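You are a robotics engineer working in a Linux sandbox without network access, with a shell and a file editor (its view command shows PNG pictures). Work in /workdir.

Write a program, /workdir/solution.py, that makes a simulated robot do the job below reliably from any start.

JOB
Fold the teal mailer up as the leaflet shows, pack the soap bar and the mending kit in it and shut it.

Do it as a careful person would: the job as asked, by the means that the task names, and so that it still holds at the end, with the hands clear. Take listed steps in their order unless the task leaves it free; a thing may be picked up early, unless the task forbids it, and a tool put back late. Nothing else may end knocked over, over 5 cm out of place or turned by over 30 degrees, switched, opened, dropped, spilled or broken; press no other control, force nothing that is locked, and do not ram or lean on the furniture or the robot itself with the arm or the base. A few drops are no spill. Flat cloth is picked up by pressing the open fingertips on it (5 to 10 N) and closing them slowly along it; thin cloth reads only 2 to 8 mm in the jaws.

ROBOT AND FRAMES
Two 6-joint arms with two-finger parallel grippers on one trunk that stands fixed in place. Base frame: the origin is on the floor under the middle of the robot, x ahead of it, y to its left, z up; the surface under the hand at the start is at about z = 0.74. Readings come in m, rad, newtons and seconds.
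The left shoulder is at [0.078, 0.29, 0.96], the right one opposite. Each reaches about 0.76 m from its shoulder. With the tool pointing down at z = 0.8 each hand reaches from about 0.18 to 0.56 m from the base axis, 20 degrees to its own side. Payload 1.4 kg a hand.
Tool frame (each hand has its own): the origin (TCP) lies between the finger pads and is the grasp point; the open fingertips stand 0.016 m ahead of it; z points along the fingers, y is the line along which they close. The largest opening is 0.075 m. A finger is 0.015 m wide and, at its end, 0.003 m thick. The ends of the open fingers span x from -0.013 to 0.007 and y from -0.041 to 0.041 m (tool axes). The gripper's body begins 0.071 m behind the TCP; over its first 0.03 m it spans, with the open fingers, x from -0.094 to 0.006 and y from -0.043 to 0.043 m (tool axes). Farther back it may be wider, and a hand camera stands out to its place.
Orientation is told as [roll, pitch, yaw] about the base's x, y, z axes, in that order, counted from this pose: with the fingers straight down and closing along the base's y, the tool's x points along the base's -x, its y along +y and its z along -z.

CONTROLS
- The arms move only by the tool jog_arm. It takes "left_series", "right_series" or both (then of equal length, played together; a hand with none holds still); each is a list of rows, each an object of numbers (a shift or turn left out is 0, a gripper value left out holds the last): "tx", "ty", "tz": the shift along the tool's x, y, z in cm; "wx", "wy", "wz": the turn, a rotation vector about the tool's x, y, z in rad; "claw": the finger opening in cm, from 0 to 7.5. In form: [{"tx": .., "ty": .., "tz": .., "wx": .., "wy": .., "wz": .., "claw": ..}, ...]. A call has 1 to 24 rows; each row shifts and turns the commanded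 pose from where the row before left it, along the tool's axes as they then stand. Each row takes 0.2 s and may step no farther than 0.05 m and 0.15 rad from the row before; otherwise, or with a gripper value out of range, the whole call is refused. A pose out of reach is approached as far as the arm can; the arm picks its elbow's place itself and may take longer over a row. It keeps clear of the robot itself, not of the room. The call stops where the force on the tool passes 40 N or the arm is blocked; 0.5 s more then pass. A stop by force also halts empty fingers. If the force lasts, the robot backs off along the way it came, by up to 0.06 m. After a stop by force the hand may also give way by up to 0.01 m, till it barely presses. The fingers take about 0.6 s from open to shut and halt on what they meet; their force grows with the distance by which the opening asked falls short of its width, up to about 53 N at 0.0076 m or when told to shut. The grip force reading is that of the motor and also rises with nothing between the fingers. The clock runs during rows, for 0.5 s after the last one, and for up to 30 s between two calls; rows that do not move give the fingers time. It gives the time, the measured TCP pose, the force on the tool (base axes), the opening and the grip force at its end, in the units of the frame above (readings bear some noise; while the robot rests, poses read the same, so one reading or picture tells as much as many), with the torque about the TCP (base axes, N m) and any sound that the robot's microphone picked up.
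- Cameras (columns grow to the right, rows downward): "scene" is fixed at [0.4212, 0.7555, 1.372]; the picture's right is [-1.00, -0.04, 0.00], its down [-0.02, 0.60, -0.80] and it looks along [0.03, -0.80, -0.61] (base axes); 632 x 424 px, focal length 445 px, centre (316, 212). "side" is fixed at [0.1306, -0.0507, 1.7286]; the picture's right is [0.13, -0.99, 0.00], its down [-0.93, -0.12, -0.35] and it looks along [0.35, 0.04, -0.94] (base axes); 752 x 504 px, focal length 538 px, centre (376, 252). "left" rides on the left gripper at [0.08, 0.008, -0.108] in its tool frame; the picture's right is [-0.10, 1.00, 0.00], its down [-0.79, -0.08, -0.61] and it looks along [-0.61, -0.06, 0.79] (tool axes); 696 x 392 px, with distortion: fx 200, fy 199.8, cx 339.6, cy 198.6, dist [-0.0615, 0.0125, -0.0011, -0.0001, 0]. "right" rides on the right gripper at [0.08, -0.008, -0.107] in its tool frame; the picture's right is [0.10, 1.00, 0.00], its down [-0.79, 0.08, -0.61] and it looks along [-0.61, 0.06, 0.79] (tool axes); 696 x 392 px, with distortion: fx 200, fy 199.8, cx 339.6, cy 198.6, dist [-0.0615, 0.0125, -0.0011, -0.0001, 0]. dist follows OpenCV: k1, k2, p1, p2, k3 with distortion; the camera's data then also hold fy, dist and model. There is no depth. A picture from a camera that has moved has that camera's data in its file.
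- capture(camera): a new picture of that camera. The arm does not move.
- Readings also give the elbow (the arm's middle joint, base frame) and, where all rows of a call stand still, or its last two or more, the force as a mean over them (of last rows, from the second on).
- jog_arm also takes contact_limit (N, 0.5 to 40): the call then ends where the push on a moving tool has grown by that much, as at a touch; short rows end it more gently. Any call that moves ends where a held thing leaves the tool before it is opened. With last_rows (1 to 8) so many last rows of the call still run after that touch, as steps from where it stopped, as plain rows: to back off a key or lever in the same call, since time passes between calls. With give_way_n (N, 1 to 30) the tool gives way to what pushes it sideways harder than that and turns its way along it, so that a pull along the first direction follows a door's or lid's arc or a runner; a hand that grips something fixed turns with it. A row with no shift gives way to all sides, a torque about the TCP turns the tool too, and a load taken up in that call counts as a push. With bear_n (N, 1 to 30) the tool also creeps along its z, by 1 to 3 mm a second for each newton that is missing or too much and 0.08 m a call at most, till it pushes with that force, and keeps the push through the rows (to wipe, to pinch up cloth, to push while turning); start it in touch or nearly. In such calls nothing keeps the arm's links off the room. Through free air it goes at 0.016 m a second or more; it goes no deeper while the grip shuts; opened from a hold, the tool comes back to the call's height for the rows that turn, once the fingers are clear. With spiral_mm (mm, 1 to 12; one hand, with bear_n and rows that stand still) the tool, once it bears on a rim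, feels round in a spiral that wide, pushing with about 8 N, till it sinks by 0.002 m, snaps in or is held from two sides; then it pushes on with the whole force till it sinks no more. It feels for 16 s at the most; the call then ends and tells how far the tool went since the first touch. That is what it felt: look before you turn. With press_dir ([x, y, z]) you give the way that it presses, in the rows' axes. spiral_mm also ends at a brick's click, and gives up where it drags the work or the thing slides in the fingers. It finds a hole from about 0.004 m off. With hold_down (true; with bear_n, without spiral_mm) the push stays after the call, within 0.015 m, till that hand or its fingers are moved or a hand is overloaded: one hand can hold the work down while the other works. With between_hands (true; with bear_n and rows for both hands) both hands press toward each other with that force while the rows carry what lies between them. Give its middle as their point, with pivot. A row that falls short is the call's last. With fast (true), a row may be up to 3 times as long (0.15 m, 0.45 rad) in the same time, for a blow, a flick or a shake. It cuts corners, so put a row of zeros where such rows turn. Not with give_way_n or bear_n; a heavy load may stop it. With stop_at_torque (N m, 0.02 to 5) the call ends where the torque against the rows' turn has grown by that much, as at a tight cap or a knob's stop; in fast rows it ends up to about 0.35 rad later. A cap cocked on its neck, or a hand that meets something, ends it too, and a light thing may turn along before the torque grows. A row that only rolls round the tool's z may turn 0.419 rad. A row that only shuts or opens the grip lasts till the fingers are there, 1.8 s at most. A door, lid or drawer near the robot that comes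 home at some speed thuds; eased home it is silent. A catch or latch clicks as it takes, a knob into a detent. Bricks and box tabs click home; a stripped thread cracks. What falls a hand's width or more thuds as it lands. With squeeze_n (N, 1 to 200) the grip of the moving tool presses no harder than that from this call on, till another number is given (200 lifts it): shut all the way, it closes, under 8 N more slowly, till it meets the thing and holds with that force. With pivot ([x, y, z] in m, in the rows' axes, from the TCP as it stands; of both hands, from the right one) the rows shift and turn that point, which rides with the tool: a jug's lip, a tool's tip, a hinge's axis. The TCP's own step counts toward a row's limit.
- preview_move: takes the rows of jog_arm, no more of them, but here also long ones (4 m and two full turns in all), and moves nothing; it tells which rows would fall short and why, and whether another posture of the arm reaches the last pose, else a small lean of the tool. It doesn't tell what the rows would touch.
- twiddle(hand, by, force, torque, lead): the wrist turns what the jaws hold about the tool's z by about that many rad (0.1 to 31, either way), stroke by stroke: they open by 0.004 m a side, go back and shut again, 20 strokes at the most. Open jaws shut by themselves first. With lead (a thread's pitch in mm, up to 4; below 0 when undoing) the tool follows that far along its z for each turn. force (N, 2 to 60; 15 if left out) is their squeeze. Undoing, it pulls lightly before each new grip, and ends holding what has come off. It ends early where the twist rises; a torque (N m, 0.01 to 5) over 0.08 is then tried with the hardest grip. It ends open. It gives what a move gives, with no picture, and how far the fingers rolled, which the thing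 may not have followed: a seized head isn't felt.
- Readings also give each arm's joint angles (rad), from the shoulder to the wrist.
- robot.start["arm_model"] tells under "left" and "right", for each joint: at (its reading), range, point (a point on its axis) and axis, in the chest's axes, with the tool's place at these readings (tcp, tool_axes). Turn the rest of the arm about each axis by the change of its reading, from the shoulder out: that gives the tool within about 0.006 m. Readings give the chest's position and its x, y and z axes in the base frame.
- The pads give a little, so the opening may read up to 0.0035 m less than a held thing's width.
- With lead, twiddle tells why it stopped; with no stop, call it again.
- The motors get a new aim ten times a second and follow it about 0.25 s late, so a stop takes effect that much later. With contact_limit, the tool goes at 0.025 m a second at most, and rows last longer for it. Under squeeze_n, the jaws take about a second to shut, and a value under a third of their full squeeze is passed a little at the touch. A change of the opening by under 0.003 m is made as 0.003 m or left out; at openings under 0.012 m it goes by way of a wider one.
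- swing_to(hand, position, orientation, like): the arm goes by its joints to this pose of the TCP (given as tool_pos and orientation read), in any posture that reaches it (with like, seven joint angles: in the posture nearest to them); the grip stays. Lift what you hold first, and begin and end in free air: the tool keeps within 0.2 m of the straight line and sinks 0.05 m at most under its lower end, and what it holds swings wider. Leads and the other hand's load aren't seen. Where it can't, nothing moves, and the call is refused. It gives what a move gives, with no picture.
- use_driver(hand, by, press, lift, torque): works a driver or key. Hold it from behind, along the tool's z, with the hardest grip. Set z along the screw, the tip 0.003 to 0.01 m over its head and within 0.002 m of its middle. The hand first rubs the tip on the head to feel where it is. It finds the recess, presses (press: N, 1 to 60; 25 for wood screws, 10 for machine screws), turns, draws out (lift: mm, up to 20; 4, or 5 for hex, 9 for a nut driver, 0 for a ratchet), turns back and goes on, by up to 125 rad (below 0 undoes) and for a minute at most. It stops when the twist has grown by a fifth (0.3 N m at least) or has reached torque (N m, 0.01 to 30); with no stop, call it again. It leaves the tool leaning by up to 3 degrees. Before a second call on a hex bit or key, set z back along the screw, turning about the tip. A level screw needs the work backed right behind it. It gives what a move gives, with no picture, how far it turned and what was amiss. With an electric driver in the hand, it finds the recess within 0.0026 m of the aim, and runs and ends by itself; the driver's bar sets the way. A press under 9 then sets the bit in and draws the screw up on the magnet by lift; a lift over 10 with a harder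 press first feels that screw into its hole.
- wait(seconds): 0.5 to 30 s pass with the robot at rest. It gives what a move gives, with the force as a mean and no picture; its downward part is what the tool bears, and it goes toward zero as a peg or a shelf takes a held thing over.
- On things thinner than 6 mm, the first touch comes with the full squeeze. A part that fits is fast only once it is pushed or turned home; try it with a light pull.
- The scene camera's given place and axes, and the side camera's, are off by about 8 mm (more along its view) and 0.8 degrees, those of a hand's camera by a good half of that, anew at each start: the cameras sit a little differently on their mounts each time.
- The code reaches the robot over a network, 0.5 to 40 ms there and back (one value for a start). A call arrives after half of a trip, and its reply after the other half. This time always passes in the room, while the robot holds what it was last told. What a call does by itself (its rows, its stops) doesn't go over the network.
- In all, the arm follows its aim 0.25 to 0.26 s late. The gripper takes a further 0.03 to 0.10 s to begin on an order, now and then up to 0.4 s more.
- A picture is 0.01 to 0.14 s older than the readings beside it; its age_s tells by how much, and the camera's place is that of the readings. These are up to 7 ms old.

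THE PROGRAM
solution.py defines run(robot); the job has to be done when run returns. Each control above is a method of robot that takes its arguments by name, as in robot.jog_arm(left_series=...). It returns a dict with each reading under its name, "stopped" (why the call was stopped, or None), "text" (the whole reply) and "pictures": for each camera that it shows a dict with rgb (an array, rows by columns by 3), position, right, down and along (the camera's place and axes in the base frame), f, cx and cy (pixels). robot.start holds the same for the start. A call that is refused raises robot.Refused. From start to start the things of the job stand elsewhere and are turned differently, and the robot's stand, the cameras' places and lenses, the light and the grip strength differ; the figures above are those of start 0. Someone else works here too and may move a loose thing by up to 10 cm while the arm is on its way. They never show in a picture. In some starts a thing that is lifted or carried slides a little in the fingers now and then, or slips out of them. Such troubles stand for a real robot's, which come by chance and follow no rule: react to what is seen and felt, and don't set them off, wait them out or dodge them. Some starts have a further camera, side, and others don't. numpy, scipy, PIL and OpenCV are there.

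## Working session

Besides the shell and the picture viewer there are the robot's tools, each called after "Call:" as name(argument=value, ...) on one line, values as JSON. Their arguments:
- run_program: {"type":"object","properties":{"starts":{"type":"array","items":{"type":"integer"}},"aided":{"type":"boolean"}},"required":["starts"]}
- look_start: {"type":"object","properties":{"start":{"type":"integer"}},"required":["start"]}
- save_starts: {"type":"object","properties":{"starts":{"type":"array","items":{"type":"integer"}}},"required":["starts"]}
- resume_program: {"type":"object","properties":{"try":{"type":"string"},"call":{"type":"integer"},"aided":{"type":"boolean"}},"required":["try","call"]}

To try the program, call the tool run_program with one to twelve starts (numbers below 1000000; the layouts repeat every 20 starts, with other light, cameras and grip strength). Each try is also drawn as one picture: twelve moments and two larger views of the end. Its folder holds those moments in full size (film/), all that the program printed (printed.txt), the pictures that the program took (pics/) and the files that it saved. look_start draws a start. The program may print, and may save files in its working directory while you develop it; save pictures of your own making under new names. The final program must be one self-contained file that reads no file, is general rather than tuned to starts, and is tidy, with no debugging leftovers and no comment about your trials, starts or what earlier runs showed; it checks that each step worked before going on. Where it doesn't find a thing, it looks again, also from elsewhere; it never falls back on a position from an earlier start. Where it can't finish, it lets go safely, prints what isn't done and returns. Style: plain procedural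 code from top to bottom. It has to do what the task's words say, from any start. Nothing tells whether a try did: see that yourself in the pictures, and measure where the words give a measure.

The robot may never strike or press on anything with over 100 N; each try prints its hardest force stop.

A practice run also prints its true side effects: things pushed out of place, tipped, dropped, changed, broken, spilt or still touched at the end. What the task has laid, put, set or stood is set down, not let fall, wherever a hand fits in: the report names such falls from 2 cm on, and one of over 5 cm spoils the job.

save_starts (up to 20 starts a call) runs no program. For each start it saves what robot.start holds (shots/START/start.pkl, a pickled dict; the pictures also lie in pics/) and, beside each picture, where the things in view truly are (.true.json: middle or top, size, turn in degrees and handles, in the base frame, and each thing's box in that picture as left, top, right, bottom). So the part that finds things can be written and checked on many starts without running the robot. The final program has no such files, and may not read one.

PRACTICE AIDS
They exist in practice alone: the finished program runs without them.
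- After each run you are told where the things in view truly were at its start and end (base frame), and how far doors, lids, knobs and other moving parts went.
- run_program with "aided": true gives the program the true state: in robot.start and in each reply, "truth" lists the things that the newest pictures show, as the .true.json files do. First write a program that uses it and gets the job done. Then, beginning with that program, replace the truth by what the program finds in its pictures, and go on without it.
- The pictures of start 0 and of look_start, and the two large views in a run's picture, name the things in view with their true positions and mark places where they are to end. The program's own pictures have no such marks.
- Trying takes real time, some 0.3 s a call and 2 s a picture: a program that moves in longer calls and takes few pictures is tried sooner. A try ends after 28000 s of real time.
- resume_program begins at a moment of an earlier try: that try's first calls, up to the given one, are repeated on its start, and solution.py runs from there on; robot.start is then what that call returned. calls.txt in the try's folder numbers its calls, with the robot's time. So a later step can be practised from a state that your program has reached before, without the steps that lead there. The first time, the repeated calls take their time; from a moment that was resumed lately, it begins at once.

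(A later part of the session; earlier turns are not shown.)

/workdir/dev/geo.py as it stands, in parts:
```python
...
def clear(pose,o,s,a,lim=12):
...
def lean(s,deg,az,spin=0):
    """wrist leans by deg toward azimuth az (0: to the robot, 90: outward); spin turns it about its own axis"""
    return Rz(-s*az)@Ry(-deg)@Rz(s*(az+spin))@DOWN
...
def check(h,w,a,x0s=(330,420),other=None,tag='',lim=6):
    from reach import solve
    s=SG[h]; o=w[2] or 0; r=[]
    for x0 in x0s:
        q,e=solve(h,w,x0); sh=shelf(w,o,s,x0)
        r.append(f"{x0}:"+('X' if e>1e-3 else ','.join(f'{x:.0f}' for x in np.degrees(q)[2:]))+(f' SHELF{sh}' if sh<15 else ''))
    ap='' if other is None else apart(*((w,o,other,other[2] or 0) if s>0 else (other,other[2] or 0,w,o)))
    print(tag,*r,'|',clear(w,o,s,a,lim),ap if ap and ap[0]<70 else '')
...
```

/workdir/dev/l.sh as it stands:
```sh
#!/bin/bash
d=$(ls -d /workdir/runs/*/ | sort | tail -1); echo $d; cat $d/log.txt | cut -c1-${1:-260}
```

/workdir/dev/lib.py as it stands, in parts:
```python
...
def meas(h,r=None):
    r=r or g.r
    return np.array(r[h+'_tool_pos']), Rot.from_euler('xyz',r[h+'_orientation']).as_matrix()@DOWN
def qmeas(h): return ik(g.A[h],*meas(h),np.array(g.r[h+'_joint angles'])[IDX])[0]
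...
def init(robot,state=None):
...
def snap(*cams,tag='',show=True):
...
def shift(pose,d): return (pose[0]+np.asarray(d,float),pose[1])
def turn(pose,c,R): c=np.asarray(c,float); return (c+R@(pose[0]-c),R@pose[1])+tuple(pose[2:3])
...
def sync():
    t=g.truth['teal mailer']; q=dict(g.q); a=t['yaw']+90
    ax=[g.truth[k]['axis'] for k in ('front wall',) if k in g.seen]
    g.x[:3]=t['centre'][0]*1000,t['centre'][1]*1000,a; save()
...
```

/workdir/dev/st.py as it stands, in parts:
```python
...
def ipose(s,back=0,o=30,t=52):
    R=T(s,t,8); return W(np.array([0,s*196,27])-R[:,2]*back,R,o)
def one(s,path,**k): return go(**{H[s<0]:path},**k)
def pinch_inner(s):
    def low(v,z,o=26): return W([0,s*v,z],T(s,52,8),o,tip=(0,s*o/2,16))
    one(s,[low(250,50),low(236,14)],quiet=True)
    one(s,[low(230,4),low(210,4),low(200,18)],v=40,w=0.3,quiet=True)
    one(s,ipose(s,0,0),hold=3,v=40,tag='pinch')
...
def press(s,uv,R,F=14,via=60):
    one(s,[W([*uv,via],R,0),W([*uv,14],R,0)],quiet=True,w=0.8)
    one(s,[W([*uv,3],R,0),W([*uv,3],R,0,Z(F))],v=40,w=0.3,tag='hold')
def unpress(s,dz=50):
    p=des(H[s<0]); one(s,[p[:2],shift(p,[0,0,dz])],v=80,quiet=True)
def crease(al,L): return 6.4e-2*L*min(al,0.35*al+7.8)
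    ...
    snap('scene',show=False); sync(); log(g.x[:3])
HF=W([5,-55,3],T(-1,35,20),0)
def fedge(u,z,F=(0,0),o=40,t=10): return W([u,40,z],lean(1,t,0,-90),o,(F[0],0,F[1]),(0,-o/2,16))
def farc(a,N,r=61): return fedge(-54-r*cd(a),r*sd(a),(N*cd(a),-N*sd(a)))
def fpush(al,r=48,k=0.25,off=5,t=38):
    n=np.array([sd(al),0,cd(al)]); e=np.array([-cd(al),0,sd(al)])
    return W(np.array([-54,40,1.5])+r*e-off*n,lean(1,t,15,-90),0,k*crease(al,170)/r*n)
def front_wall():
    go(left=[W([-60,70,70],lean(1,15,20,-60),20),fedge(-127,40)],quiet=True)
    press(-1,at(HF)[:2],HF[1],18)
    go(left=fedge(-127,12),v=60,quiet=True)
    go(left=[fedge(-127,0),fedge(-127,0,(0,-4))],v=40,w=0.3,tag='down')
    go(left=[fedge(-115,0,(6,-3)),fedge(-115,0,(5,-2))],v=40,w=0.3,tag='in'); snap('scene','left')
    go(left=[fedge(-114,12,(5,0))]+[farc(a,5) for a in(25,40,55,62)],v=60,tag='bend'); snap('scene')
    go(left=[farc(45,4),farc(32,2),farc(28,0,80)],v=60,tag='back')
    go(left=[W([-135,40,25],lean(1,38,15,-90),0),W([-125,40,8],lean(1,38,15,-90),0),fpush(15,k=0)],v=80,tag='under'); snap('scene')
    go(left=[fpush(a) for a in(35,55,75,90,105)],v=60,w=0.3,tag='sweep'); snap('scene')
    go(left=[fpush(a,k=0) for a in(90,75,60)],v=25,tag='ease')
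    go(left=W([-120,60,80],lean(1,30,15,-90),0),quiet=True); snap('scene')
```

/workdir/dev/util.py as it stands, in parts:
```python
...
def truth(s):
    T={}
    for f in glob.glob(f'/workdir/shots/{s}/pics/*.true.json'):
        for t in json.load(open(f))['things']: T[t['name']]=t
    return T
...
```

View /workdir/v/m0.png

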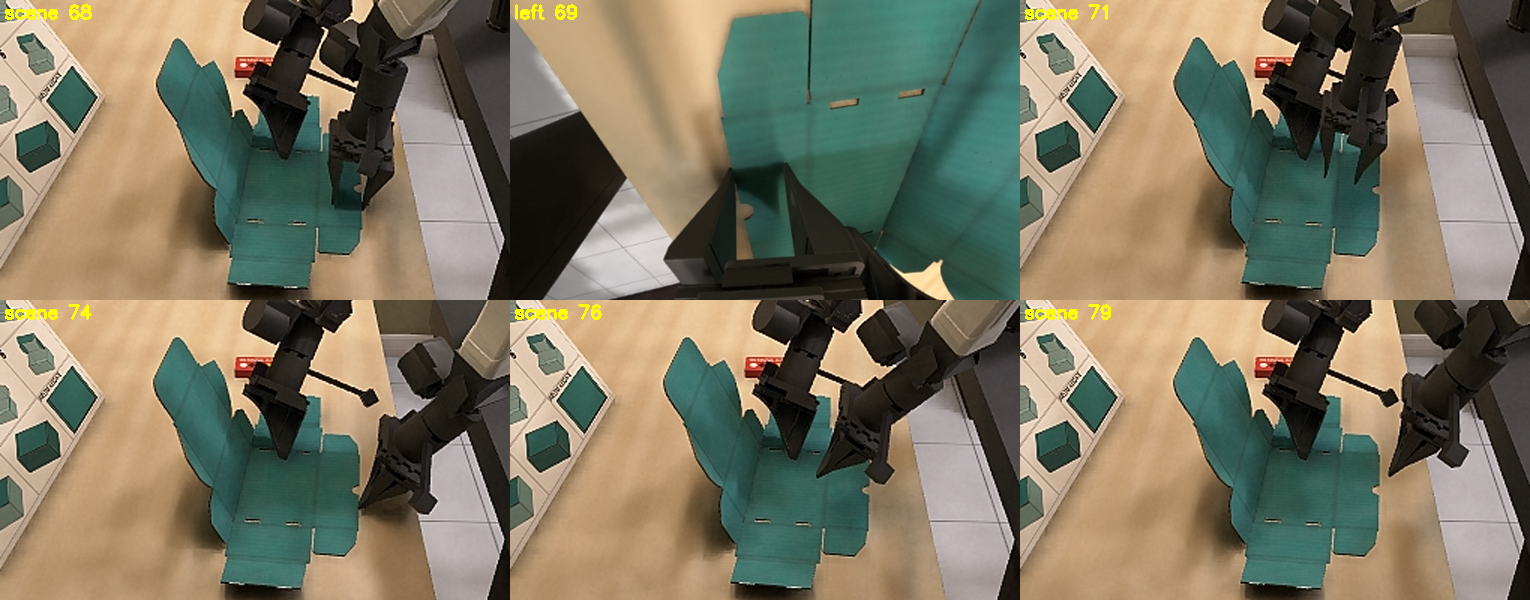

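```bash
cd /workdir; python - <<'E'
s=open('dev/st.py').read()
a=s.index("    press(-1,at(HF)[:2]"); b=s.index("    go(left=[W([-135,40,25]")
s=s[:a]+'''    press(-1,at(HF)[:2],HF[1],22); hf=lambda f:W(at(HF),HF[1],0,(-f,0,-22))
    go(left=fedge(-127,12),v=60,quiet=True)
    go(left=[fedge(-127,0),fedge(-127,0,(0,-4))],v=40,w=0.3,tag='down')
    go(left=[fedge(-115,0,(6,-4)),fedge(-115,0,(12,-3))],right=[hf(3),hf(7)],v=40,w=0.3,tag='in')
    go(left=[fedge(-114,10,(12,2))]+[farc(a,n) for a,n in((25,10),(40,8),(55,6))],right=[hf(7),hf(6),hf(4),hf(2)],v=50,tag='bend'); snap('scene')
    go(left=[farc(45,4),farc(32,2),farc(28,0,80)],right=hf(0),v=60,tag='back')
'''+s[b:]
open('dev/st.py','w').write(s)
E
cat > solution.py <<'E'
import sys; sys.path.insert(0,'/workdir/dev')
from st import *
def run(robot):
    init(robot,('036_start0',61)); front_wall()
E
```

```text
(no output)
```

Call:
resume_program(try="036_start0", call=61, aided=true)

```text
start 0: the program ran to its end; ended at 103 s after 6 calls; force stops 0; side effects: mailer is still touched; picture: runs/037_start0/film.png
truly, at the start (base frame, m): teal mailer middle [0.369, -0.019, 0.741], turned -100.0 degrees; soap bar middle [0.449, 0.33, 0.749], turned 41.0 degrees; teal mailer inside top [0.373, -0.02, 0.743], turned -100.0 degrees; mending kit middle [0.491, -0.334, 0.749], turned -180.0 degrees; teal mailer right outer wall middle [0.347, -0.137, 0.741], turned to -0.0 degrees (shut 90.0, open 0.0); teal mailer right front ear middle [0.266, -0.111, 0.741], turned to -0.0 degrees (shut 90.0, open 0.0); teal mailer right wall top middle [0.341, -0.171, 0.741], turned to 0.0 degrees (shut 90.0, open 0.0); teal mailer right inner wall middle [0.335, -0.205, 0.741], turned to 0.0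 degrees (shut 90.0, open 0.0); teal mailer left front ear middle [0.306, 0.103, 0.741], turned to -0.0 degrees (shut 90.0, open 0.0); teal mailer right back ear middle [0.432, -0.141, 0.741], turned to 0.0 degrees (shut 90.0, open 0.0); teal mailer front wall middle [0.285, -0.004, 0.741], turned to 0.0 degrees (shut 90.0, open 0.0); teal mailer left wall top middle [0.397, 0.133, 0.741], turned to 0.0 degrees (shut 90.0, open 0.0); teal mailer left outer wall middle [0.391, 0.099, 0.741], turned to -0.0 degrees (shut 90.0, open 0.0); teal mailer left inner wall middle [0.403, 0.167, 0.741], turned to 0.0 degrees (shut 90.0, open 0.0); teal mailer back wall middle [0.453, -0.035, 0.741], turned to -0.0 degrees (shut 90.0, open 0.0); teal mailer right lid wing middle [0.518, -0.148, 0.741], turned to 0.0 degrees (shut 90.0, open 0.0)
truly, at the end (base frame, m): teal mailer middle [0.444, -0.003, 0.741], turned -97.0 degrees; soap bar middle [0.449, 0.33, 0.749], turned 41.0 degrees; teal mailer inside top [0.448, -0.003, 0.743], turned -97.0 degrees; mending kit middle [0.491, -0.334, 0.749], turned -180.0 degrees; teal mailer front wall middle [0.359, 0.007, 0.742], turned to 0.9 degrees (shut 90.0, open 0.0); teal mailer right outer wall middle [0.43, -0.122, 0.742], turned to 0.0 degrees (shut 90.0, open 0.0); teal mailer left front ear middle [0.373, 0.115, 0.742], turned to 0.5 degrees (shut 90.0, open 0.0); teal mailer right back ear middle [0.498, -0.119, 0.769], turned to -1.3 degrees (shut 90.0, open 0.0); teal mailer right wall top middle [0.426, -0.157, 0.742], turned to 14.8 degrees (shut 90.0, open 0.0); teal mailer right front ear middle [0.348, -0.101, 0.742], turned to 1.1 degrees (shut 90.0, open 0.0); teal mailer back wall middle [0.511, -0.011,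 0.77], turned to 64.9 degrees (shut 90.0, open 0.0); teal mailer right inner wall middle [0.422, -0.189, 0.752], turned to 1.4 degrees (shut 90.0, open 0.0); teal mailer left outer wall middle [0.458, 0.116, 0.742], turned to 0.2 degrees (shut 90.0, open 0.0); teal mailer right lid wing middle [0.535, -0.115, 0.846], turned to 0.3 degrees (shut 90.0, open 0.0); teal mailer lid middle [0.546, -0.015, 0.846], turned to -0.2 degrees (shut 90.0, open 0.0); teal mailer left wall top middle [0.462, 0.151, 0.742], turned to 11.8 degrees (shut 90.0, open 0.0)
truly, parts that move: teal mailer right outer wall turns from 90 (shut) to 0 (open) degrees: -0 at the start, -0 to 0.1 on the way, 0 at the end; teal mailer right front ear turns from 90 (shut) to 0 (open) degrees: -0 at the start, -0 to 1.1 on the way, 1.1 at the end; teal mailer right wall top turns from 90 (shut) to 0 (open) degrees: 0 at the start, 0 to 15.4 on the way, 14.8 at the end; teal mailer right inner wall turns from 90 (shut) to 0 (open) degrees: 0 at the start, 0 to 1.7 on the way, 1.4 at the end; teal mailer left front ear turns from 90 (shut) to 0 (open) degrees: -0 at the start, -0 to 0.5 on the way, 0.5 at the end; teal mailer right back ear turns from 90 (shut) to 0 (open) degrees: 0 at the start, -1.3 to 0 on the way, -1.3 at the end; teal mailer front wall turns from 90 (shut) to 0 (open) degrees: 0 at the start, 0 to 1.3 on the way, 0.9 at the end; teal mailer left wall top turns from 90 (shut) to 0 (open) degrees: 0 at the start, 0 to 12.3 on the way, 11.8 at the end
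```

```bash
cd /workdir; dev/l.sh 190
```

```text
/workdir/runs/037_start0/
#64 hold R-7,-61,-7 e-12,-6,-10 F-1,-1,-20 | B=65 Lt=12 Rt=15 Ri=1 Rfe=1 Rbe=-1 B+lid~64 | b 1,0,1 y0 t0
#66 down L-109,42,6 e-2,2,2 F1,0,-4 o39.6 | B=65 Lt=12 Rt=15 Ri=1 Rfe=1 Rbe=-1 B+lid~64 | b 1,0,1 y0 t0
#67 in L-90,47,7 e6,7,4 F11,-1,-1 o39.6 R2,-55,4 e-3,0,1 F-7,0,-25 | B=65 Lt=12 Rt=15 Ri=1 Rfe=1 Rbe=-1 B+lid~65 | b 7,0,1 y-4 t0 stopped in row 5 (right hand): the arm was blocked (hand on 
stopped in row 5 (right hand): the arm was blocked (hand on something outside); the commanded pose is now the measured one
```

```bash
cd /workdir; python - <<'E'
s=open('dev/st.py').read()
a=s.index("def front_wall")
s=s[:a]+'''def twist(a,o=0): return turn(ipose(-1,0,o),[-54,0,0],Ry(-a))
HT=lean(1,25,20,-90)
def front_wall():
    go(left=[W([-70,90,80],lean(1,22,30,-60),0)],right=W([-10,-200,100],T(-1,35,8),26),quiet=True)
    press(1,(-78,35),HT,14,50)
    pinch_inner(-1)
    for a in(20,35,52): go(right=[twist(a-8),twist(a)],w=0.4,tag=f'tw{a}')
    snap('scene')
    go(right=[twist(a) for a in(40,30,22)],w=0.25,tag='lower')
    unpress(1,50); go(right=[twist(a) for a in(12,2)],w=0.3,tag='flat')
    go(right=twist(2,o=30),hold=2,quiet=True)
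    go(right=[ipose(-1,50),W([-10,-240,90],T(-1,45,0),30),W([-5,-130,100],T(-1,35,15),0)],left=W([-140,40,50],lean(1,38,15,-90),0),tag='out')
    press(-1,at(HF)[:2],HF[1],14); snap('scene')
    go(left=[W([-135,40,25],lean(1,38,15,-90),0),W([-125,40,8],lean(1,38,15,-90),0),fpush(15,k=0)],v=80,tag='under'); snap('scene')
    go(left=[fpush(a) for a in(35,55,75,90,105)],v=60,w=0.3,tag='sweep'); snap('scene')
    go(left=[fpush(a,k=0) for a in(90,75,60)],v=25,tag='ease')
    go(left=W([-120,60,80],lean(1,30,15,-90),0),quiet=True); snap('scene')
'''
open('dev/st.py','w').write(s)
E
cd dev; cat > r7.py <<'E'
from st import *
A=dict(Lt=15,Li=5,Rt=26,Ri=10,B=70,Lw=19)
X=(400,440)
hp=W([-78,35,3],HT,0)
for a in (0,20,35,52):
    check('right',twist(a),{},X,hp,tag=f'tw{a}')
    p=turn(hp,[-54,0,0],Ry(a)); print('    left',clear(p,0,1,dict(A,F=a),15))
E
python r7.py; cd ..; python - <<'E'
import sys; sys.path.insert(0,'/workdir/dev')
from st import *
for run,n in (('037_start0',64),('037_start0',67),('033_start0',38),('033_start0',46),('033_start0',49),('030_start0',39)):
    init(None,(run,n))
    for h in H:
        a=fk(g.A[h],g.q[h]); b=meas(h); print(run,n,h,round(np.linalg.norm(a[0]-b[0])*1000),np.linalg.norm(vec(a[1].T@b[1])).round(2),np.degrees(g.q[h]-qmeas(h)))
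E
```

```text
tw0 400:113,20,38,-1 440:101,26,38,0 |  
    left f/F -1
tw20 400:134,-8,35,-2 440:123,-4,35,-0 |  
    left f/F -1
tw35 400:148,-33,32,-2 440:138,-30,33,0 |  
    left f/F -1
tw52 400:161,-73,29,0 440:152,-66,30,2 | cam/table -5 
    left f/F -1
037_start0 64 left 7 0.03 [ 0.3  0.5  0.5  0.2  0.6 -0.1]
037_start0 64 right 136 0.43 [ 0.   7.8  3.8 12.1  9.  -3. ]
037_start0 67 left 76 0.28 [ -1.7   0.5  -2.7 -12.8   6.5  -2.3]
037_start0 67 right 195 0.65 [ 1.8  9.7  5.4 22.8  6.1 -3.9]
033_start0 38 left 12 0.02 [ 0.3 -1.3  0.7 -0.2 -1.2  0.6]
033_start0 38 right 87 0.3 [ -0.2   5.3   2.7   4.1 -13.7   3.2]
033_start0 46 left 13 0.05 [ 0.5 -0.2  1.2  0.7  2.7 -0.9]
033_start0 46 right 73 0.25 [ -0.8   5.    2.2   2.3 -11.2   2.3]
033_start0 49 left 43 0.15 [ 0.8  1.8  2.3  3.9  5.5 -1.7]
033_start0 49 right 77 0.27 [ -0.6   5.1   2.2   3.1 -12.    2.7]
030_start0 39 left 9 0.02 [ 0.2 -1.1  0.7 -0.5 -0.7  0.6]
030_start0 39 right 59 0.22 [ 0.4  4.3  1.2  1.9 11.3 -2.2]
```

Call:
resume_program(try="036_start0", call=61, aided=true)

```text
start 0: the program ran to its end; ended at 134 s after 25 calls; force stops 0; side effects: mailer is still touched; picture: runs/038_start0/film.png
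truly, at the start (base frame, m): teal mailer middle [0.369, -0.019, 0.741], turned -100.0 degrees; soap bar middle [0.449, 0.33, 0.749], turned 41.0 degrees; teal mailer inside top [0.373, -0.02, 0.743], turned -100.0 degrees; mending kit middle [0.491, -0.334, 0.749], turned -180.0 degrees; teal mailer right outer wall middle [0.347, -0.137, 0.741], turned to -0.0 degrees (shut 90.0, open 0.0); teal mailer right front ear middle [0.266, -0.111, 0.741], turned to -0.0 degrees (shut 90.0, open 0.0); teal mailer right wall top middle [0.341, -0.171, 0.741], turned to 0.0 degrees (shut 90.0, open 0.0); teal mailer right inner wall middle [0.335, -0.205, 0.741], turned to 0.0 degrees (shut 90.0, open 0.0); teal mailer left front ear middle [0.306, 0.103, 0.741], turned to -0.0 degrees (shut 90.0, open 0.0); teal mailer right back ear middle [0.432, -0.141, 0.741], turned to 0.0 degrees (shut 90.0, open 0.0); teal mailer front wall middle [0.285, -0.004, 0.741], turned to 0.0 degrees (shut 90.0, open 0.0); teal mailer left wall top middle [0.397, 0.133, 0.741], turned to 0.0 degrees (shut 90.0, open 0.0); teal mailer left outer wall middle [0.391, 0.099, 0.741], turned to -0.0 degrees (shut 90.0, open 0.0); teal mailer left inner wall middle [0.403, 0.167, 0.741], turned to 0.0 degrees (shut 90.0, open 0.0); teal mailer back wall middle [0.453, -0.035, 0.741], turned to -0.0 degrees (shut 90.0, open 0.0); teal mailer right lid wing middle [0.518, -0.148, 0.741], turned to 0.0 degrees (shut 90.0, open 0.0)
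truly, at the end (base frame, m): teal mailer middle [0.447, -0.004, 0.741], turned -98.0 degrees; soap bar middle [0.449, 0.33, 0.749], turned 41.0 degrees; teal mailer inside top [0.451, -0.005, 0.743], turned -98.0 degrees; mending kit middle [0.491, -0.334, 0.749], turned -180.0 degrees; teal mailer right outer wall middle [0.43, -0.123, 0.742], turned to 0.3 degrees (shut 90.0, open 0.0); teal mailer right back ear middle [0.497, -0.121, 0.769], turned to -1.2 degrees (shut 90.0, open 0.0); teal mailer right front ear middle [0.353, -0.1, 0.758], turned to 1.1 degrees (shut 90.0, open 0.0); teal mailer right wall top middle [0.425, -0.157, 0.743], turned to 15.4 degrees (shut 90.0, open 0.0); teal mailer back wall middle [0.513, -0.014, 0.77], turned to 66.1 degrees (shut 90.0, open 0.0); teal mailer front wall middle [0.368, 0.008, 0.758], turned to 32.3 degrees (shut 90.0, open 0.0); teal mailer left front ear middle [0.385, 0.115, 0.758], turned to 0.5 degrees (shut 90.0, open 0.0); teal mailer right inner wall middle [0.42, -0.189, 0.753], turned to 1.7 degrees (shut 90.0, open 0.0); teal mailer right lid wing middle [0.532, -0.118, 0.847], turned to 0.3 degrees (shut 90.0, open 0.0); teal mailer lid middle [0.547, -0.019, 0.847], turned to -0.2 degrees (shut 90.0, open 0.0); teal mailer left outer wall middle [0.465, 0.115, 0.742], turned to 0.0 degrees (shut 90.0, open 0.0); teal mailer left back ear middle [0.529, 0.094, 0.769], turned to -1.3 degrees (shut 90.0, open 0.0)
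truly, parts that move: teal mailer right outer wall turns from 90 (shut) to 0 (open) degrees: -0 at the start, -0 to 2.4 on the way, 0.3 at the end; teal mailer right front ear turns from 90 (shut) to 0 (open) degrees: -0 at the start, -0 to 1.1 on the way, 1.1 at the end; teal mailer right wall top turns from 90 (shut) to 0 (open) degrees: 0 at the start, 0 to 26.5 on the way, 15.4 at the end; teal mailer right inner wall turns from 90 (shut) to 0 (open) degrees: 0 at the start, 0 to 8.7 on the way, 1.7 at the end; teal mailer left front ear turns from 90 (shut) to 0 (open) degrees: -0 at the start, -0 to 0.5 on the way, 0.5 at the end; teal mailer right back ear turns from 90 (shut) to 0 (open) degrees: 0 at the start, -1.3 to 0 on the way, -1.2 at the end; teal mailer front wall turns from 90 (shut) to 0 (open) degrees: 0 at the start, 0 to 67.8 on the way, 32.3 at the end; teal mailer left wall top turns from 90 (shut) to 0 (open) degrees: 0 at the start, 0 to 12 on the way, 11.9 at the end
```

```bash
cd /workdir; dev/l.sh 190
```

```text
/workdir/runs/038_start0/
#64 hold L-81,38,4 e-3,3,1 F1,0,-17 | B=64 Lt=12 Lbe=-1 Rt=15 Ri=1 Rfe=1 Rbe=-1 B+lid~64 | b 1,0,1 y0 t0
#67 pinch R-1,-194,30 e-1,2,3 F0,-1,-1 o2.1 | B=64 Lt=12 Lbe=-1 Ro=2 Rt=26 Ri=9 Rfe=1 Rbe=-1 B+lid~64 | b 1,-1,1 y0 t0
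#68 tw20 R-14,-193,46 e-2,3,2 F0,-1,0 o2.1 | F=20 B=64 Lo=2 Lt=12 Lbe=-1 Ro=2 Rt=26 Ri=8 Rfe=1 Rbe=-1 B+lid~84 | b -2,-1,20 y0 t20
#69 tw35 R-29,-193,54 e-4,3,1 F0,-1,0 o2.1 | F=35 B=64 Lo=2 Lt=12 Li=7 Lbe=-1 Ro=2 Rt=26 Ri=8 Rfe=1 Rbe=-1 | b -9,-1,33 y0 t35
#70 tw52 R-47,-193,58 e-5,3,-2 F1,-1,1 o2.1 | F=52 B=66 Lo=2 Lt=12 Li=7 Lbe=-1 Ro=2 Rt=26 Ri=8 Rfe=1 Rbe=-1 | b -20,-1,44 y0 t52
#71 snap scene  F=52 B=66 Lo=2 Lt=12 Li=7 Lbe=-1 Ro=2 Rt=26 Ri=8 Rfe=1 Rbe=-1 | b -20,-1,44 y0 t52
#72 lower R-17,-193,46 e-3,3,1 F1,0,-1 o2.1 | F=21 B=66 Lo=2 Lt=12 Lbe=-1 Ro=2 Rt=26 Ri=8 Rfe=1 Rbe=-1 B+lid~88 | b -3,-2,21 y0 t21
#74 flat R-2,-195,31 e-1,1,3 F1,1,-1 o2.1 | F=21 B=66 Lt=12 Lbe=-1 Ro=2 Rt=26 Ri=8 Rfe=1 Rbe=-1 B+lid~68 | b 2,-4,3 y0 t1
#76 out L-141,40,50 e-1,0,0 F0,0,1 R-6,-130,100 e-1,0,0 F0,0,0 | F=21 B=66 Lt=12 Rt=16 Ri=2 Rfe=1 Rbe=-1 B+lid~66 | b 1,-2,1 y-1 t0
#78 hold R-1,-59,0 e-6,-4,-3 F0,0,-13 | F=21 B=66 Lbe=-1 Rt=16 Ri=2 Rfe=1 Rbe=-1 B+lid~66 | b 2,-2,1 y-1 t0
#79 snap scene  F=21 B=66 Lbe=-1 Rt=16 Ri=2 Rfe=1 Rbe=-1 B+lid~66 | b 2,-2,1 y-1 t0
#80 under L-104,40,7 e-3,0,-2 F1,0,-1 | F=21 B=66 Lt=12 Rt=16 Ri=2 Rfe=1 Rbe=-1 B+lid~66 | b 2,-2,1 y-1 t0
#81 snap scene  F=21 B=66 Lt=12 Rt=16 Ri=2 Rfe=1 Rbe=-1 B+lid~66 | b 2,-2,1 y-1 t0
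#82 sweep L-57,46,38 e-11,6,-11 F4,0,-2 | F=68 B=66 Lt=12 Rt=15 Ri=2 Rfe=1 Rbe=-1 B+lid~66 | b 10,-0,1 y-5 t0
#83 snap scene  F=68 B=66 Lt=12 Rt=15 Ri=2 Rfe=1 Rbe=-1 B+lid~66 | b 10,-0,1 y-5 t0
#84 ease L-87,44,35 e-4,4,-6 F0,0,0 | F=42 B=66 Lt=12 Rt=15 Ri=2 Rfe=1 Rbe=-1 B+lid~66 | b 10,-0,1 y-5 t0
#86 snap scene  F=32 B=66 Lbe=-1 Rt=15 Ri=2 Rfe=1 Rbe=-1 B+lid~66 | b 10,-0,1 y-5 t0
```

View /workdir/v/m0.png

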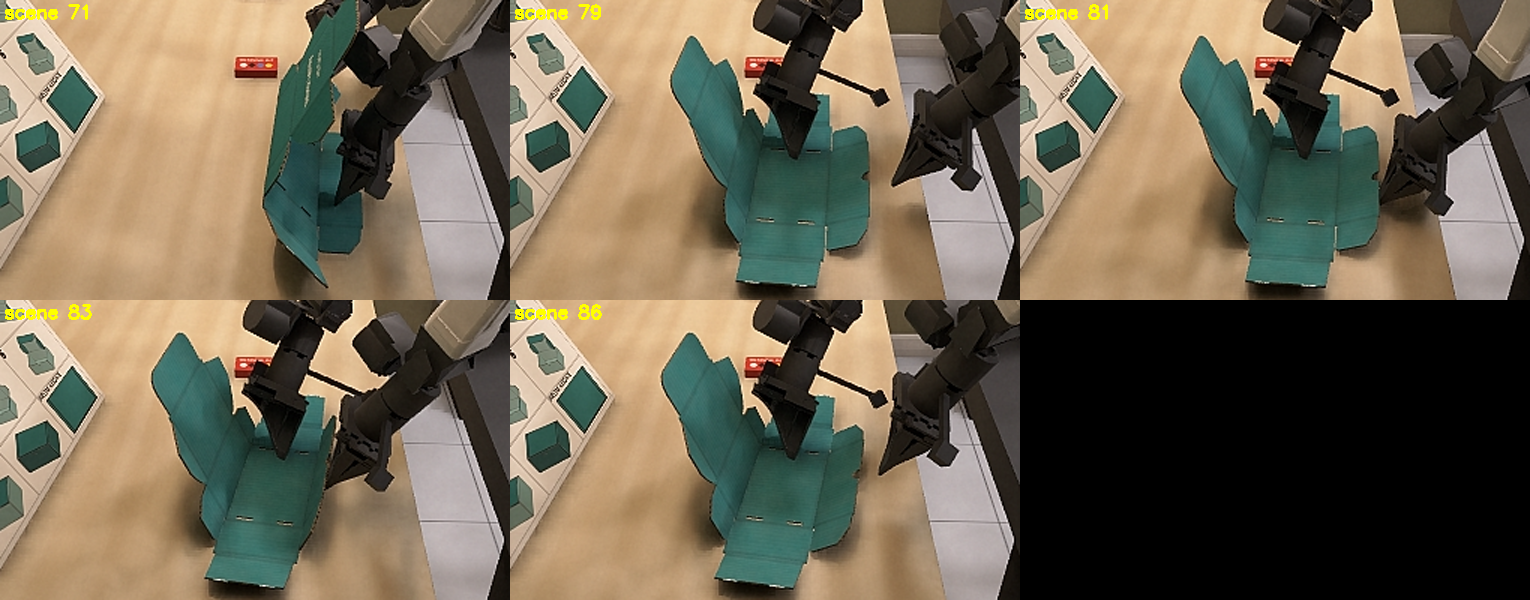

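```bash
cd /workdir; python - <<'E'
s=open('dev/st.py').read()
s=s.replace("HF=W([5,-55,3],T(-1,35,20),0)","HF=W([-5,-40,3],T(-1,25,10),0)")
s=s.replace("def fpush(al,r=48,k=0.25,off=5,t=38):","def fpush(al,r=52,k=0.45,off=5,t=38):").replace("np.array([-54,40,1.5])+r*e-off*n,lean(1,t,15,-90)","np.array([-54,22,1.5])+r*e-off*n,lean(1,t,25,-90)")
a=s.index("    press(-1,at(HF)[:2],HF[1],14)")
s=s[:a]+'''def front_wall2():
    press(-1,at(HF)[:2],HF[1],22)
    go(left=[W([-135,28,25],lean(1,38,25,-90),0),W([-125,25,8],lean(1,38,25,-90),0),fpush(15,k=0)],v=80,tag='under')
    for a in(35,55,75,90,105): go(left=fpush(a),v=60,w=0.3,tag=f'f{a}')
    snap('scene')
    go(left=[fpush(a,k=0) for a in(90,75,60)],v=25,tag='ease')
    go(left=W([-110,60,90],lean(1,30,25,-90),0),quiet=True); snap('scene'); sync()
def earpose(s,sg,b,dl=20,r=36,h=28,off=8,t=55,p=0,k=0.5):
    up=np.array([sg*sd(dl),0,cd(dl)]); inn=np.array([-sg*cd(dl),0,sd(dl)]); out=np.array([0,s,0])
    e=cd(b)*out+sd(b)*inn; n=-sd(b)*out+cd(b)*inn
    return W(np.array([sg*54,s*85,1.5])+h*up+r*e-off*n,T(s,t,p),0,k*crease(b,56)/r*n)
'''
open('dev/st.py','w').write(s)
E
cd dev; cat > r7.py <<'E'
from st import *
A=dict(Lt=15,Li=5,Rt=15,Ri=2,B=66,Lw=19)
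X=(410,440)
for a in (21,60,105): check('right',HF,dict(A,F=a),X,tag=f'hold{a}')
for a in (15,55,105): check('left',fpush(a),dict(A,F=max(a,25)),X,HF,tag=f'push{a}')
A['F']=70
for t,p in ((55,0),(45,15)):
 for k,sg in (('Lfe',-1),('Lbe',1)):
  for b in (-15,0,45,90,110): check('left',earpose(1,sg,b,t=t,p=p),dict(A,**{k:max(b,0)}),X,HF,tag=f'{k} {t} {b}')
E
python r7.py; cd ..; cat > solution.py <<'E'
import sys; sys.path.insert(0,'/workdir/dev')
from st import *
def run(robot):
    init(robot,('038_start0',76)); front_wall2()
E
```

```text
hold21 410:107,11,73,32 440:98,16,72,30 | f/base -1 
hold60 410:107,11,73,32 440:98,16,72,30 | f/base -1 
hold105 410:107,11,73,32 440:98,16,72,30 | f/base -1 
push15 410:136,-17,112,-33 440:133,-17,110,-38 | f/F -2, g/F 6 (35, 'g1/cam')
push55 410:134,-10,111,-36 440:130,-10,108,-40 | f/F -2 (40, 'g-1/cam')
push105 410:128,-7,107,-42 440:123,-6,105,-45 | f/F 1 (37, 'body/cam')
Lfe 55 -15 410:126,5,35,10 440:118,11,35,10 | f/Lfe -4, g/Lfe 2 
Lfe 55 0 410:124,8,35,9 440:115,14,35,8 | f/Lfe -4 
Lfe 55 45 410:117,14,35,10 440:108,19,35,9 | f/Lfe -1 
Lfe 55 90 410:114,12,36,15 440:104,18,36,14 | f/Lfe 3 
Lfe 55 110 410:114,9,36,19 440:104,15,36,17 | f/Lfe 2 
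Lbe 55 -15 410:73,37,35,7 440:58,46,35,7 | f/Lbe 1, g/Lbe 2 
Lbe 55 0 410:77,36,35,6 440:63,44,35,6 | f/Lbe -4 
Lbe 55 45 410:88,31,35,8 440:76,38,35,7 | f/Lbe 0 
Lbe 55 90 410:94,24,36,13 440:83,30,36,13 | f/Lbe 3 
Lbe 55 110 410:95,21,36,16 440:84,28,36,15 | f/Lbe 2, g/Lw 5, body/Lw -1 
Lfe 45 -15 410:145,-21,51,27 440:137,-16,51,26 | f/Lfe -2, g/Lfe 5 
Lfe 45 0 410:143,-19,51,26 440:135,-14,51,25 | f/Lfe -4 
Lfe 45 45 410:136,-13,51,26 440:128,-8,51,25 | f/Lfe 0 
Lfe 45 90 410:132,-12,53,30 440:124,-7,52,29 | f/Lfe 2 
Lfe 45 110 410:131,-14,54,32 440:123,-9,53,31 | f/Lfe 1 
Lbe 45 -15 410:101,6,50,23 440:90,11,49,22 | f/Lbe -4, g/Lbe 1 
Lbe 45 0 410:103,5,49,22 440:93,10,49,22 | f/Lbe -4 
Lbe 45 45 410:111,1,50,24 440:102,6,50,23 | f/Lbe -1 
Lbe 45 90 410:115,-3,52,28 440:106,2,51,27 | f/Lbe 2 
Lbe 45 110 410:115,-4,53,30 440:106,1,52,29 | f/Lbe 3, g/Lw -1, body/Lw 3 
```

Call:
resume_program(try="038_start0", call=76, aided=true)

```text
start 0: the program ran to its end; ended at 137 s after 12 calls; force stops 0; side effects: mailer is still touched; picture: runs/039_start0/film.png
truly, at the start (base frame, m): teal mailer middle [0.369, -0.019, 0.741], turned -100.0 degrees; soap bar middle [0.449, 0.33, 0.749], turned 41.0 degrees; teal mailer inside top [0.373, -0.02, 0.743], turned -100.0 degrees; mending kit middle [0.491, -0.334, 0.749], turned -180.0 degrees; teal mailer right outer wall middle [0.347, -0.137, 0.741], turned to -0.0 degrees (shut 90.0, open 0.0); teal mailer right front ear middle [0.266, -0.111, 0.741], turned to -0.0 degrees (shut 90.0, open 0.0); teal mailer right wall top middle [0.341, -0.171, 0.741], turned to 0.0 degrees (shut 90.0, open 0.0); teal mailer right inner wall middle [0.335, -0.205, 0.741], turned to 0.0 degrees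 (shut 90.0, open 0.0); teal mailer left front ear middle [0.306, 0.103, 0.741], turned to -0.0 degrees (shut 90.0, open 0.0); teal mailer right back ear middle [0.432, -0.141, 0.741], turned to 0.0 degrees (shut 90.0, open 0.0); teal mailer front wall middle [0.285, -0.004, 0.741], turned to 0.0 degrees (shut 90.0, open 0.0); teal mailer left wall top middle [0.397, 0.133, 0.741], turned to 0.0 degrees (shut 90.0, open 0.0); teal mailer left outer wall middle [0.391, 0.099, 0.741], turned to -0.0 degrees (shut 90.0, open 0.0); teal mailer left inner wall middle [0.403, 0.167, 0.741], turned to 0.0 degrees (shut 90.0, open 0.0); teal mailer back wall middle [0.453, -0.035, 0.741], turned to -0.0 degrees (shut 90.0, open 0.0); teal mailer right lid wing middle [0.518, -0.148, 0.741], turned to 0.0 degrees (shut 90.0, open 0.0)
truly, at the end (base frame, m): teal mailer middle [0.438, -0.005, 0.741], turned -94.0 degrees; soap bar middle [0.449, 0.33, 0.749], turned 41.0 degrees; teal mailer inside top [0.442, -0.005, 0.743], turned -94.0 degrees; mending kit middle [0.491, -0.334, 0.749], turned -180.0 degrees; teal mailer right outer wall middle [0.43, -0.125, 0.742], turned to 0.5 degrees (shut 90.0, open 0.0); teal mailer front wall middle [0.364, 0.0, 0.765], turned to 49.5 degrees (shut 90.0, open 0.0); teal mailer right front ear middle [0.358, -0.109, 0.765], turned to 1.1 degrees (shut 90.0, open 0.0); teal mailer back wall middle [0.505, -0.009, 0.771], turned to 66.4 degrees (shut 90.0, open 0.0); teal mailer right back ear middle [0.497, -0.118, 0.769], turned to -1.2 degrees (shut 90.0, open 0.0); teal mailer left front ear middle [0.372, 0.108, 0.765], turned to 0.5 degrees (shut 90.0, open 0.0); teal mailer right wall top middle [0.428, -0.159, 0.743], turned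 to 15.7 degrees (shut 90.0, open 0.0); teal mailer right inner wall middle [0.426, -0.192, 0.754], turned to 1.8 degrees (shut 90.0, open 0.0); teal mailer lid middle [0.538, -0.012, 0.847], turned to -0.2 degrees (shut 90.0, open 0.0); teal mailer right lid wing middle [0.532, -0.112, 0.847], turned to 0.3 degrees (shut 90.0, open 0.0); teal mailer left outer wall middle [0.446, 0.115, 0.742], turned to 0.5 degrees (shut 90.0, open 0.0); teal mailer left back ear middle [0.512, 0.099, 0.769], turned to -1.3 degrees (shut 90.0, open 0.0)
truly, parts that move: teal mailer right outer wall turns from 90 (shut) to 0 (open) degrees: -0 at the start, -0 to 2.4 on the way, 0.5 at the end; teal mailer right front ear turns from 90 (shut) to 0 (open) degrees: -0 at the start, -0 to 1.1 on the way, 1.1 at the end; teal mailer right wall top turns from 90 (shut) to 0 (open) degrees: 0 at the start, 0 to 26.5 on the way, 15.7 at the end; teal mailer right inner wall turns from 90 (shut) to 0 (open) degrees: 0 at the start, 0 to 8.7 on the way, 1.8 at the end; teal mailer left front ear turns from 90 (shut) to 0 (open) degrees: -0 at the start, -0 to 0.5 on the way, 0.5 at the end; teal mailer right back ear turns from 90 (shut) to 0 (open) degrees: 0 at the start, -1.3 to 0 on the way, -1.2 at the end; teal mailer front wall turns from 90 (shut) to 0 (open) degrees: 0 at the start, 0 to 100.5 on the way, 49.5 at the end; teal mailer left wall top turns from 90 (shut) to 0 (open) degrees: 0 at the start, 0 to 12 on the way, 12 at the end
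```

```bash
cd /workdir; dev/l.sh 190
```

```text
/workdir/runs/039_start0/
#78 hold R-14,-46,-4 e-9,-6,-7 F0,-1,-20 | F=21 B=66 Lbe=-1 Rt=16 Ri=2 Rfe=1 Rbe=-1 B+lid~66 | b 1,-2,1 y-1 t0
#79 under L-107,21,8 e-2,-1,-2 F1,0,-1 | F=21 B=66 Lt=12 Rt=16 Ri=2 Rfe=1 Rbe=-1 B+lid~66 | b 1,-2,1 y-1 t0
#80 f35 L-98,21,27 e1,-1,0 F2,0,0 | F=38 B=66 Lt=12 Rt=16 Ri=2 Rfe=1 Rbe=-1 B+lid~66 | b 1,-2,1 y-1 t0
#81 f55 L-89,21,39 e-1,-1,-2 F2,0,2 | F=51 B=66 Lt=12 Rt=16 Ri=2 Rfe=1 Rbe=-1 B+lid~66 | b 1,-2,1 y-1 t0
#82 f75 L-74,21,48 e-2,-1,-2 F4,0,0 | F=66 B=66 Lt=12 Rt=16 Ri=2 Rfe=1 Rbe=-1 B+lid~66 | b 1,-2,1 y-1 t0
#83 f90 L-60,22,52 e-1,0,-2 F4,0,0 | F=83 B=66 Lt=12 Rt=16 Ri=2 Rfe=1 Rbe=-1 B+lid~66 | b 1,-2,1 y-1 t0
#84 f105 L-46,22,52 e-1,0,-1 F5,0,-3 | F=100 B=66 Lbe=-1 Rt=16 Ri=2 Rfe=1 Rbe=-1 B+lid~66 | b 1,-2,1 y-1 t0
#85 snap scene  F=100 B=66 Lbe=-1 Rt=16 Ri=2 Rfe=1 Rbe=-1 B+lid~66 | b 1,-2,1 y-1 t0
#86 ease L-87,22,41 e-3,0,-3 F0,1,1 | F=55 B=66 Lt=12 Rt=16 Ri=2 Rfe=1 Rbe=-1 B+lid~66 | b 1,-2,1 y-1 t0
#88 snap scene  F=50 B=66 Lbe=-1 Rt=16 Ri=2 Rfe=1 Rbe=-1 B+lid~66 | b 1,-2,1 y-1 t0
```

```bash
cd /workdir/dev; cat > r7.py <<'E'
from st import *
A=dict(Lt=15,Li=5,Rt=15,Ri=2,B=66,Lw=19)
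X=(410,440)
HF=W([14,-35,3],lean(-1,25,90,-90),0)
for a in (21,100,138): check('right',HF,dict(A,F=a),X,tag=f'hold{a}')
for a in (15,105,138): check('left',fpush(a),dict(A,F=max(a,25)),X,HF,tag=f'push{a}')
A['F']=70
for t,p in ((60,0),(55,15),(50,30)):
 for k,sg in (('Lfe',-1),('Lbe',1)):
  for b in (0,110,135,155): check('left',earpose(1,sg,b,t=t,p=p),dict(A,**{k:max(b,0)}),X,HF,tag=f'{k} {t} {b}')
E
python r7.py
```

```text
hold21 410:94,27,69,-55 440:85,32,69,-57 | f/base -1 
hold100 410:94,27,69,-55 440:85,32,69,-57 | f/base -1 
hold138 410:94,27,69,-55 440:85,32,69,-57 | f/base -1 
push15 410:136,-17,112,-33 440:133,-17,110,-38 | f/F -2, g/F 6 
push105 410:128,-7,107,-42 440:123,-6,105,-45 | f/F 1 (34, 'body/body')
push138 410:124,-9,105,-45 440:119,-8,103,-47 | f/F 1 (7, 'body/body')
Lfe 60 0 410:124,7,30,8 440:115,13,30,7 | f/Lfe -4, body/Li 4 
Lfe 60 110 410:114,5,31,19 440:105,11,31,17 | f/Lfe 2 
Lfe 60 135 410:116,-0,32,23 440:107,6,32,22 | f/Lfe 1 
Lfe 60 155 410:119,-5,33,26 440:110,2,32,24 | f/Lfe 1 
Lbe 60 0 410:76,36,30,5 440:62,44,30,5 | f/Lbe -4 
Lbe 60 110 410:96,18,31,16 440:85,24,31,15 | f/Lbe 3, body/Lw 4 
Lbe 60 135 410:94,15,32,20 440:83,22,31,19 | f/Lbe 2, g/Lw 0, body/Lw -8 
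Lbe 60 155 410:91,14,32,22 440:80,22,32,20 | f/B 4, f/Lbe 0, g/B -0, g/Lbe 0, g/lid 5, g/Lw -4, body/Lw -14 
Lfe 55 0 410:144,-29,40,28 440:136,-23,40,27 | f/Lfe -3 
Lfe 55 110 410:134,-26,44,36 440:126,-20,43,35 | f/Lfe 1 
Lfe 55 135 410:134,-29,46,39 440:127,-24,45,38 | f/Lfe 1 
Lfe 55 155 410:136,-33,47,41 440:128,-27,46,40 | f/Lfe 1 
Lbe 55 0 410:105,-3,39,25 440:95,3,39,25 | f/Lbe -4 
Lbe 55 110 410:118,-15,43,34 440:109,-9,42,33 | f/Lbe 4 
Lbe 55 135 410:116,-16,44,36 440:107,-11,43,35 | f/Lbe 3, g/Lw -1, body/Lw -2 
Lbe 55 155 410:113,-16,45,37 440:104,-10,44,36 | f/Lbe 2, g/Lw -7, body/Lw -10 (69, 'f-1/g-1')
Lfe 50 0 410:158,-59,56,40 440:151,-52,55,39 | f/Lfe -4 
Lfe 50 110 410:147,-49,61,45 440:140,-43,60,44 | f/Lfe 1 
Lfe 50 135 410:147,-51,63,48 440:140,-45,62,46 | f/Lfe 0, g/Lfe 5 
Lfe 50 155 410:148,-53,65,49 440:142,-48,64,48 | f/F 4, f/Lfe 0, g/F 2, g/Lfe 1 
Lbe 50 0 410:123,-31,53,37 440:115,-26,53,36 | f/Lbe -4 
Lbe 50 110 410:133,-38,59,43 440:125,-33,58,42 | f/Lbe 3 
Lbe 50 135 410:131,-39,60,45 440:123,-33,59,44 | f/Lbe 5 
Lbe 50 155 410:128,-38,61,46 440:120,-33,60,45 | f/Lbe 4, g/Lw 2 (61, 'body/body')
```

```bash
cd /workdir; python - <<'E'
s=open('dev/st.py').read()
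s=s.replace("HF=W([-5,-40,3],T(-1,25,10),0)","HF=W([14,-38,3],lean(-1,25,90,-90),0)")
s=s.replace("def fpush(al,r=52,k=0.45,off=5,t=38):","def fpush(al,r=52,k=0.45,off=5,t=42):").replace("np.array([-54,22,1.5])","np.array([-54,32,1.5])")
s=s.replace("for a in(35,55,75,90,105): go(left=fpush(a),v=60,w=0.3,tag=f'f{a}')","go(left=[fpush(a) for a in(35,55,75,90,105,120,132,144)],v=60,w=0.3,tag='f')")
s=s.replace("[fpush(a,k=0) for a in(90,75,60)],v=25","[fpush(a,k=0.45*max(a-75,0)/65) for a in range(130,55,-10)],v=25")
s+='''def ears(s):
    for sg,t,p in((-1,55,5),(1,50,26)):
        dl=90-g.truth['back wall' if sg>0 else 'front wall']['now']
        E=lambda b,**k:earpose(s,sg,b,dl,t=t,p=p,**k)
        one(s,[shift(E(-30,k=0,r=60),[0,s*10,70]),E(-30,k=0,r=50)],quiet=True)
        one(s,[E(-20,k=0)]+[E(b) for b in(0,25,50,75,100,120,135,150)],v=60,w=0.3,tag='ear'); snap('scene')
        one(s,[E(b,k=0.5*max(b-80,0)/70) for b in range(135,50,-15)],v=30,tag='ease')
        one(s,shift(E(50,k=0),[0,s*30,50]),quiet=True)
'''
open('dev/st.py','w').write(s)
E
cat > solution.py <<'E'
import sys; sys.path.insert(0,'/workdir/dev')
from st import *
def run(robot):
    init(robot,('038_start0',76)); front_wall2()
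    go(left=W([-70,170,110],T(1,45,5),0),quiet=True)
    ears(1); unpress(-1,80); go(right=W([-60,-170,120],T(-1,45,5),0),quiet=True)
    snap('scene'); sync()
    press(1,(0,30),lean(1,25,90,-90),18,90); ears(-1); unpress(1,90); snap('scene'); sync()
E
```

```text
(no output)
```

Call:
resume_program(try="038_start0", call=76, aided=true)

```text
start 0: the program ran to its end; ended at 200 s after 36 calls; force stops 0; side effects: none; picture: runs/040_start0/film.png
truly, at the start (base frame, m): teal mailer middle [0.369, -0.019, 0.741], turned -100.0 degrees; soap bar middle [0.449, 0.33, 0.749], turned 41.0 degrees; teal mailer inside top [0.373, -0.02, 0.743], turned -100.0 degrees; mending kit middle [0.491, -0.334, 0.749], turned -180.0 degrees; teal mailer right outer wall middle [0.347, -0.137, 0.741], turned to -0.0 degrees (shut 90.0, open 0.0); teal mailer right front ear middle [0.266, -0.111, 0.741], turned to -0.0 degrees (shut 90.0, open 0.0); teal mailer right wall top middle [0.341, -0.171, 0.741], turned to 0.0 degrees (shut 90.0, open 0.0); teal mailer right inner wall middle [0.335, -0.205, 0.741], turned to 0.0 degrees (shut 90.0, open 0.0); teal mailer left front ear middle [0.306, 0.103, 0.741], turned to -0.0 degrees (shut 90.0, open 0.0); teal mailer right back ear middle [0.432, -0.141, 0.741], turned to 0.0 degrees (shut 90.0, open 0.0); teal mailer front wall middle [0.285, -0.004, 0.741], turned to 0.0 degrees (shut 90.0, open 0.0); teal mailer left wall top middle [0.397, 0.133, 0.741], turned to 0.0 degrees (shut 90.0, open 0.0); teal mailer left outer wall middle [0.391, 0.099, 0.741], turned to -0.0 degrees (shut 90.0, open 0.0); teal mailer left inner wall middle [0.403, 0.167, 0.741], turned to 0.0 degrees (shut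 90.0, open 0.0); teal mailer back wall middle [0.453, -0.035, 0.741], turned to -0.0 degrees (shut 90.0, open 0.0); teal mailer right lid wing middle [0.518, -0.148, 0.741], turned to 0.0 degrees (shut 90.0, open 0.0)
truly, at the end (base frame, m): teal mailer middle [0.438, -0.005, 0.741], turned -94.0 degrees; soap bar middle [0.449, 0.33, 0.749], turned 41.0 degrees; teal mailer inside top [0.442, -0.005, 0.743], turned -94.0 degrees; mending kit middle [0.491, -0.334, 0.749], turned -180.0 degrees; teal mailer right back ear middle [0.486, -0.101, 0.779], turned to 70.6 degrees (shut 90.0, open 0.0); teal mailer right lid wing middle [0.555, -0.113, 0.834], turned to 0.3 degrees (shut 90.0, open 0.0); teal mailer left front ear middle [0.392, 0.088, 0.78], turned to 79.0 degrees (shut 90.0, open 0.0); teal mailer left back ear middle [0.498, 0.084, 0.779], turned to 69.8 degrees (shut 90.0, open 0.0); teal mailer right inner wall middle [0.426, -0.192, 0.753], turned to 1.7 degrees (shut 90.0, open 0.0); teal mailer right wall top middle [0.428, -0.159, 0.742], turned to 15.6 degrees (shut 90.0, open 0.0); teal mailer front wall middle [0.367, 0.0, 0.767], turned to 55.3 degrees (shut 90.0, open 0.0); teal mailer back wall middle [0.511, -0.01, 0.767], turned to 53.1 degrees (shut 90.0, open 0.0); teal mailer right outer wall middle [0.43, -0.125, 0.742], turned to 0.0 degrees (shut 90.0, open 0.0); teal mailer lid middle [0.561, -0.013, 0.834], turned to -0.2 degrees (shut 90.0, open 0.0); teal mailer left outer wall middle [0.446, 0.115, 0.742], turned to 0.0 degrees (shut 90.0, open 0.0); teal mailer right front ear middle [0.381, -0.09, 0.78], turned to 80.8 degrees (shut 90.0, open 0.0)
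truly, parts that move: teal mailer right outer wall turns from 90 (shut) to 0 (open) degrees: -0 at the start, -0 to 0.5 on the way, 0 at the end; teal mailer right front ear turns from 90 (shut) to 0 (open) degrees: -0 at the start, -7.3 to 157.8 on the way, 80.8 at the end; teal mailer right wall top turns from 90 (shut) to 0 (open) degrees: 0 at the start, 0 to 15.7 on the way, 15.6 at the end; teal mailer right inner wall turns from 90 (shut) to 0 (open) degrees: 0 at the start, 0 to 1.8 on the way, 1.7 at the end; teal mailer left front ear turns from 90 (shut) to 0 (open) degrees: -0 at the start, -7.3 to 154.7 on the way, 79 at the end; teal mailer right back ear turns from 90 (shut) to 0 (open) degrees: 0 at the start, -1.2 to 139.1 on the way, 70.6 at the end; teal mailer front wall turns from 90 (shut) to 0 (open) degrees: 0 at the start, 0 to 139.1 on the way, 55.3 at the end; teal mailer left wall top turns from 90 (shut) to 0 (open) degrees: 0 at the start, 0 to 12 on the way, 12 at the end
```

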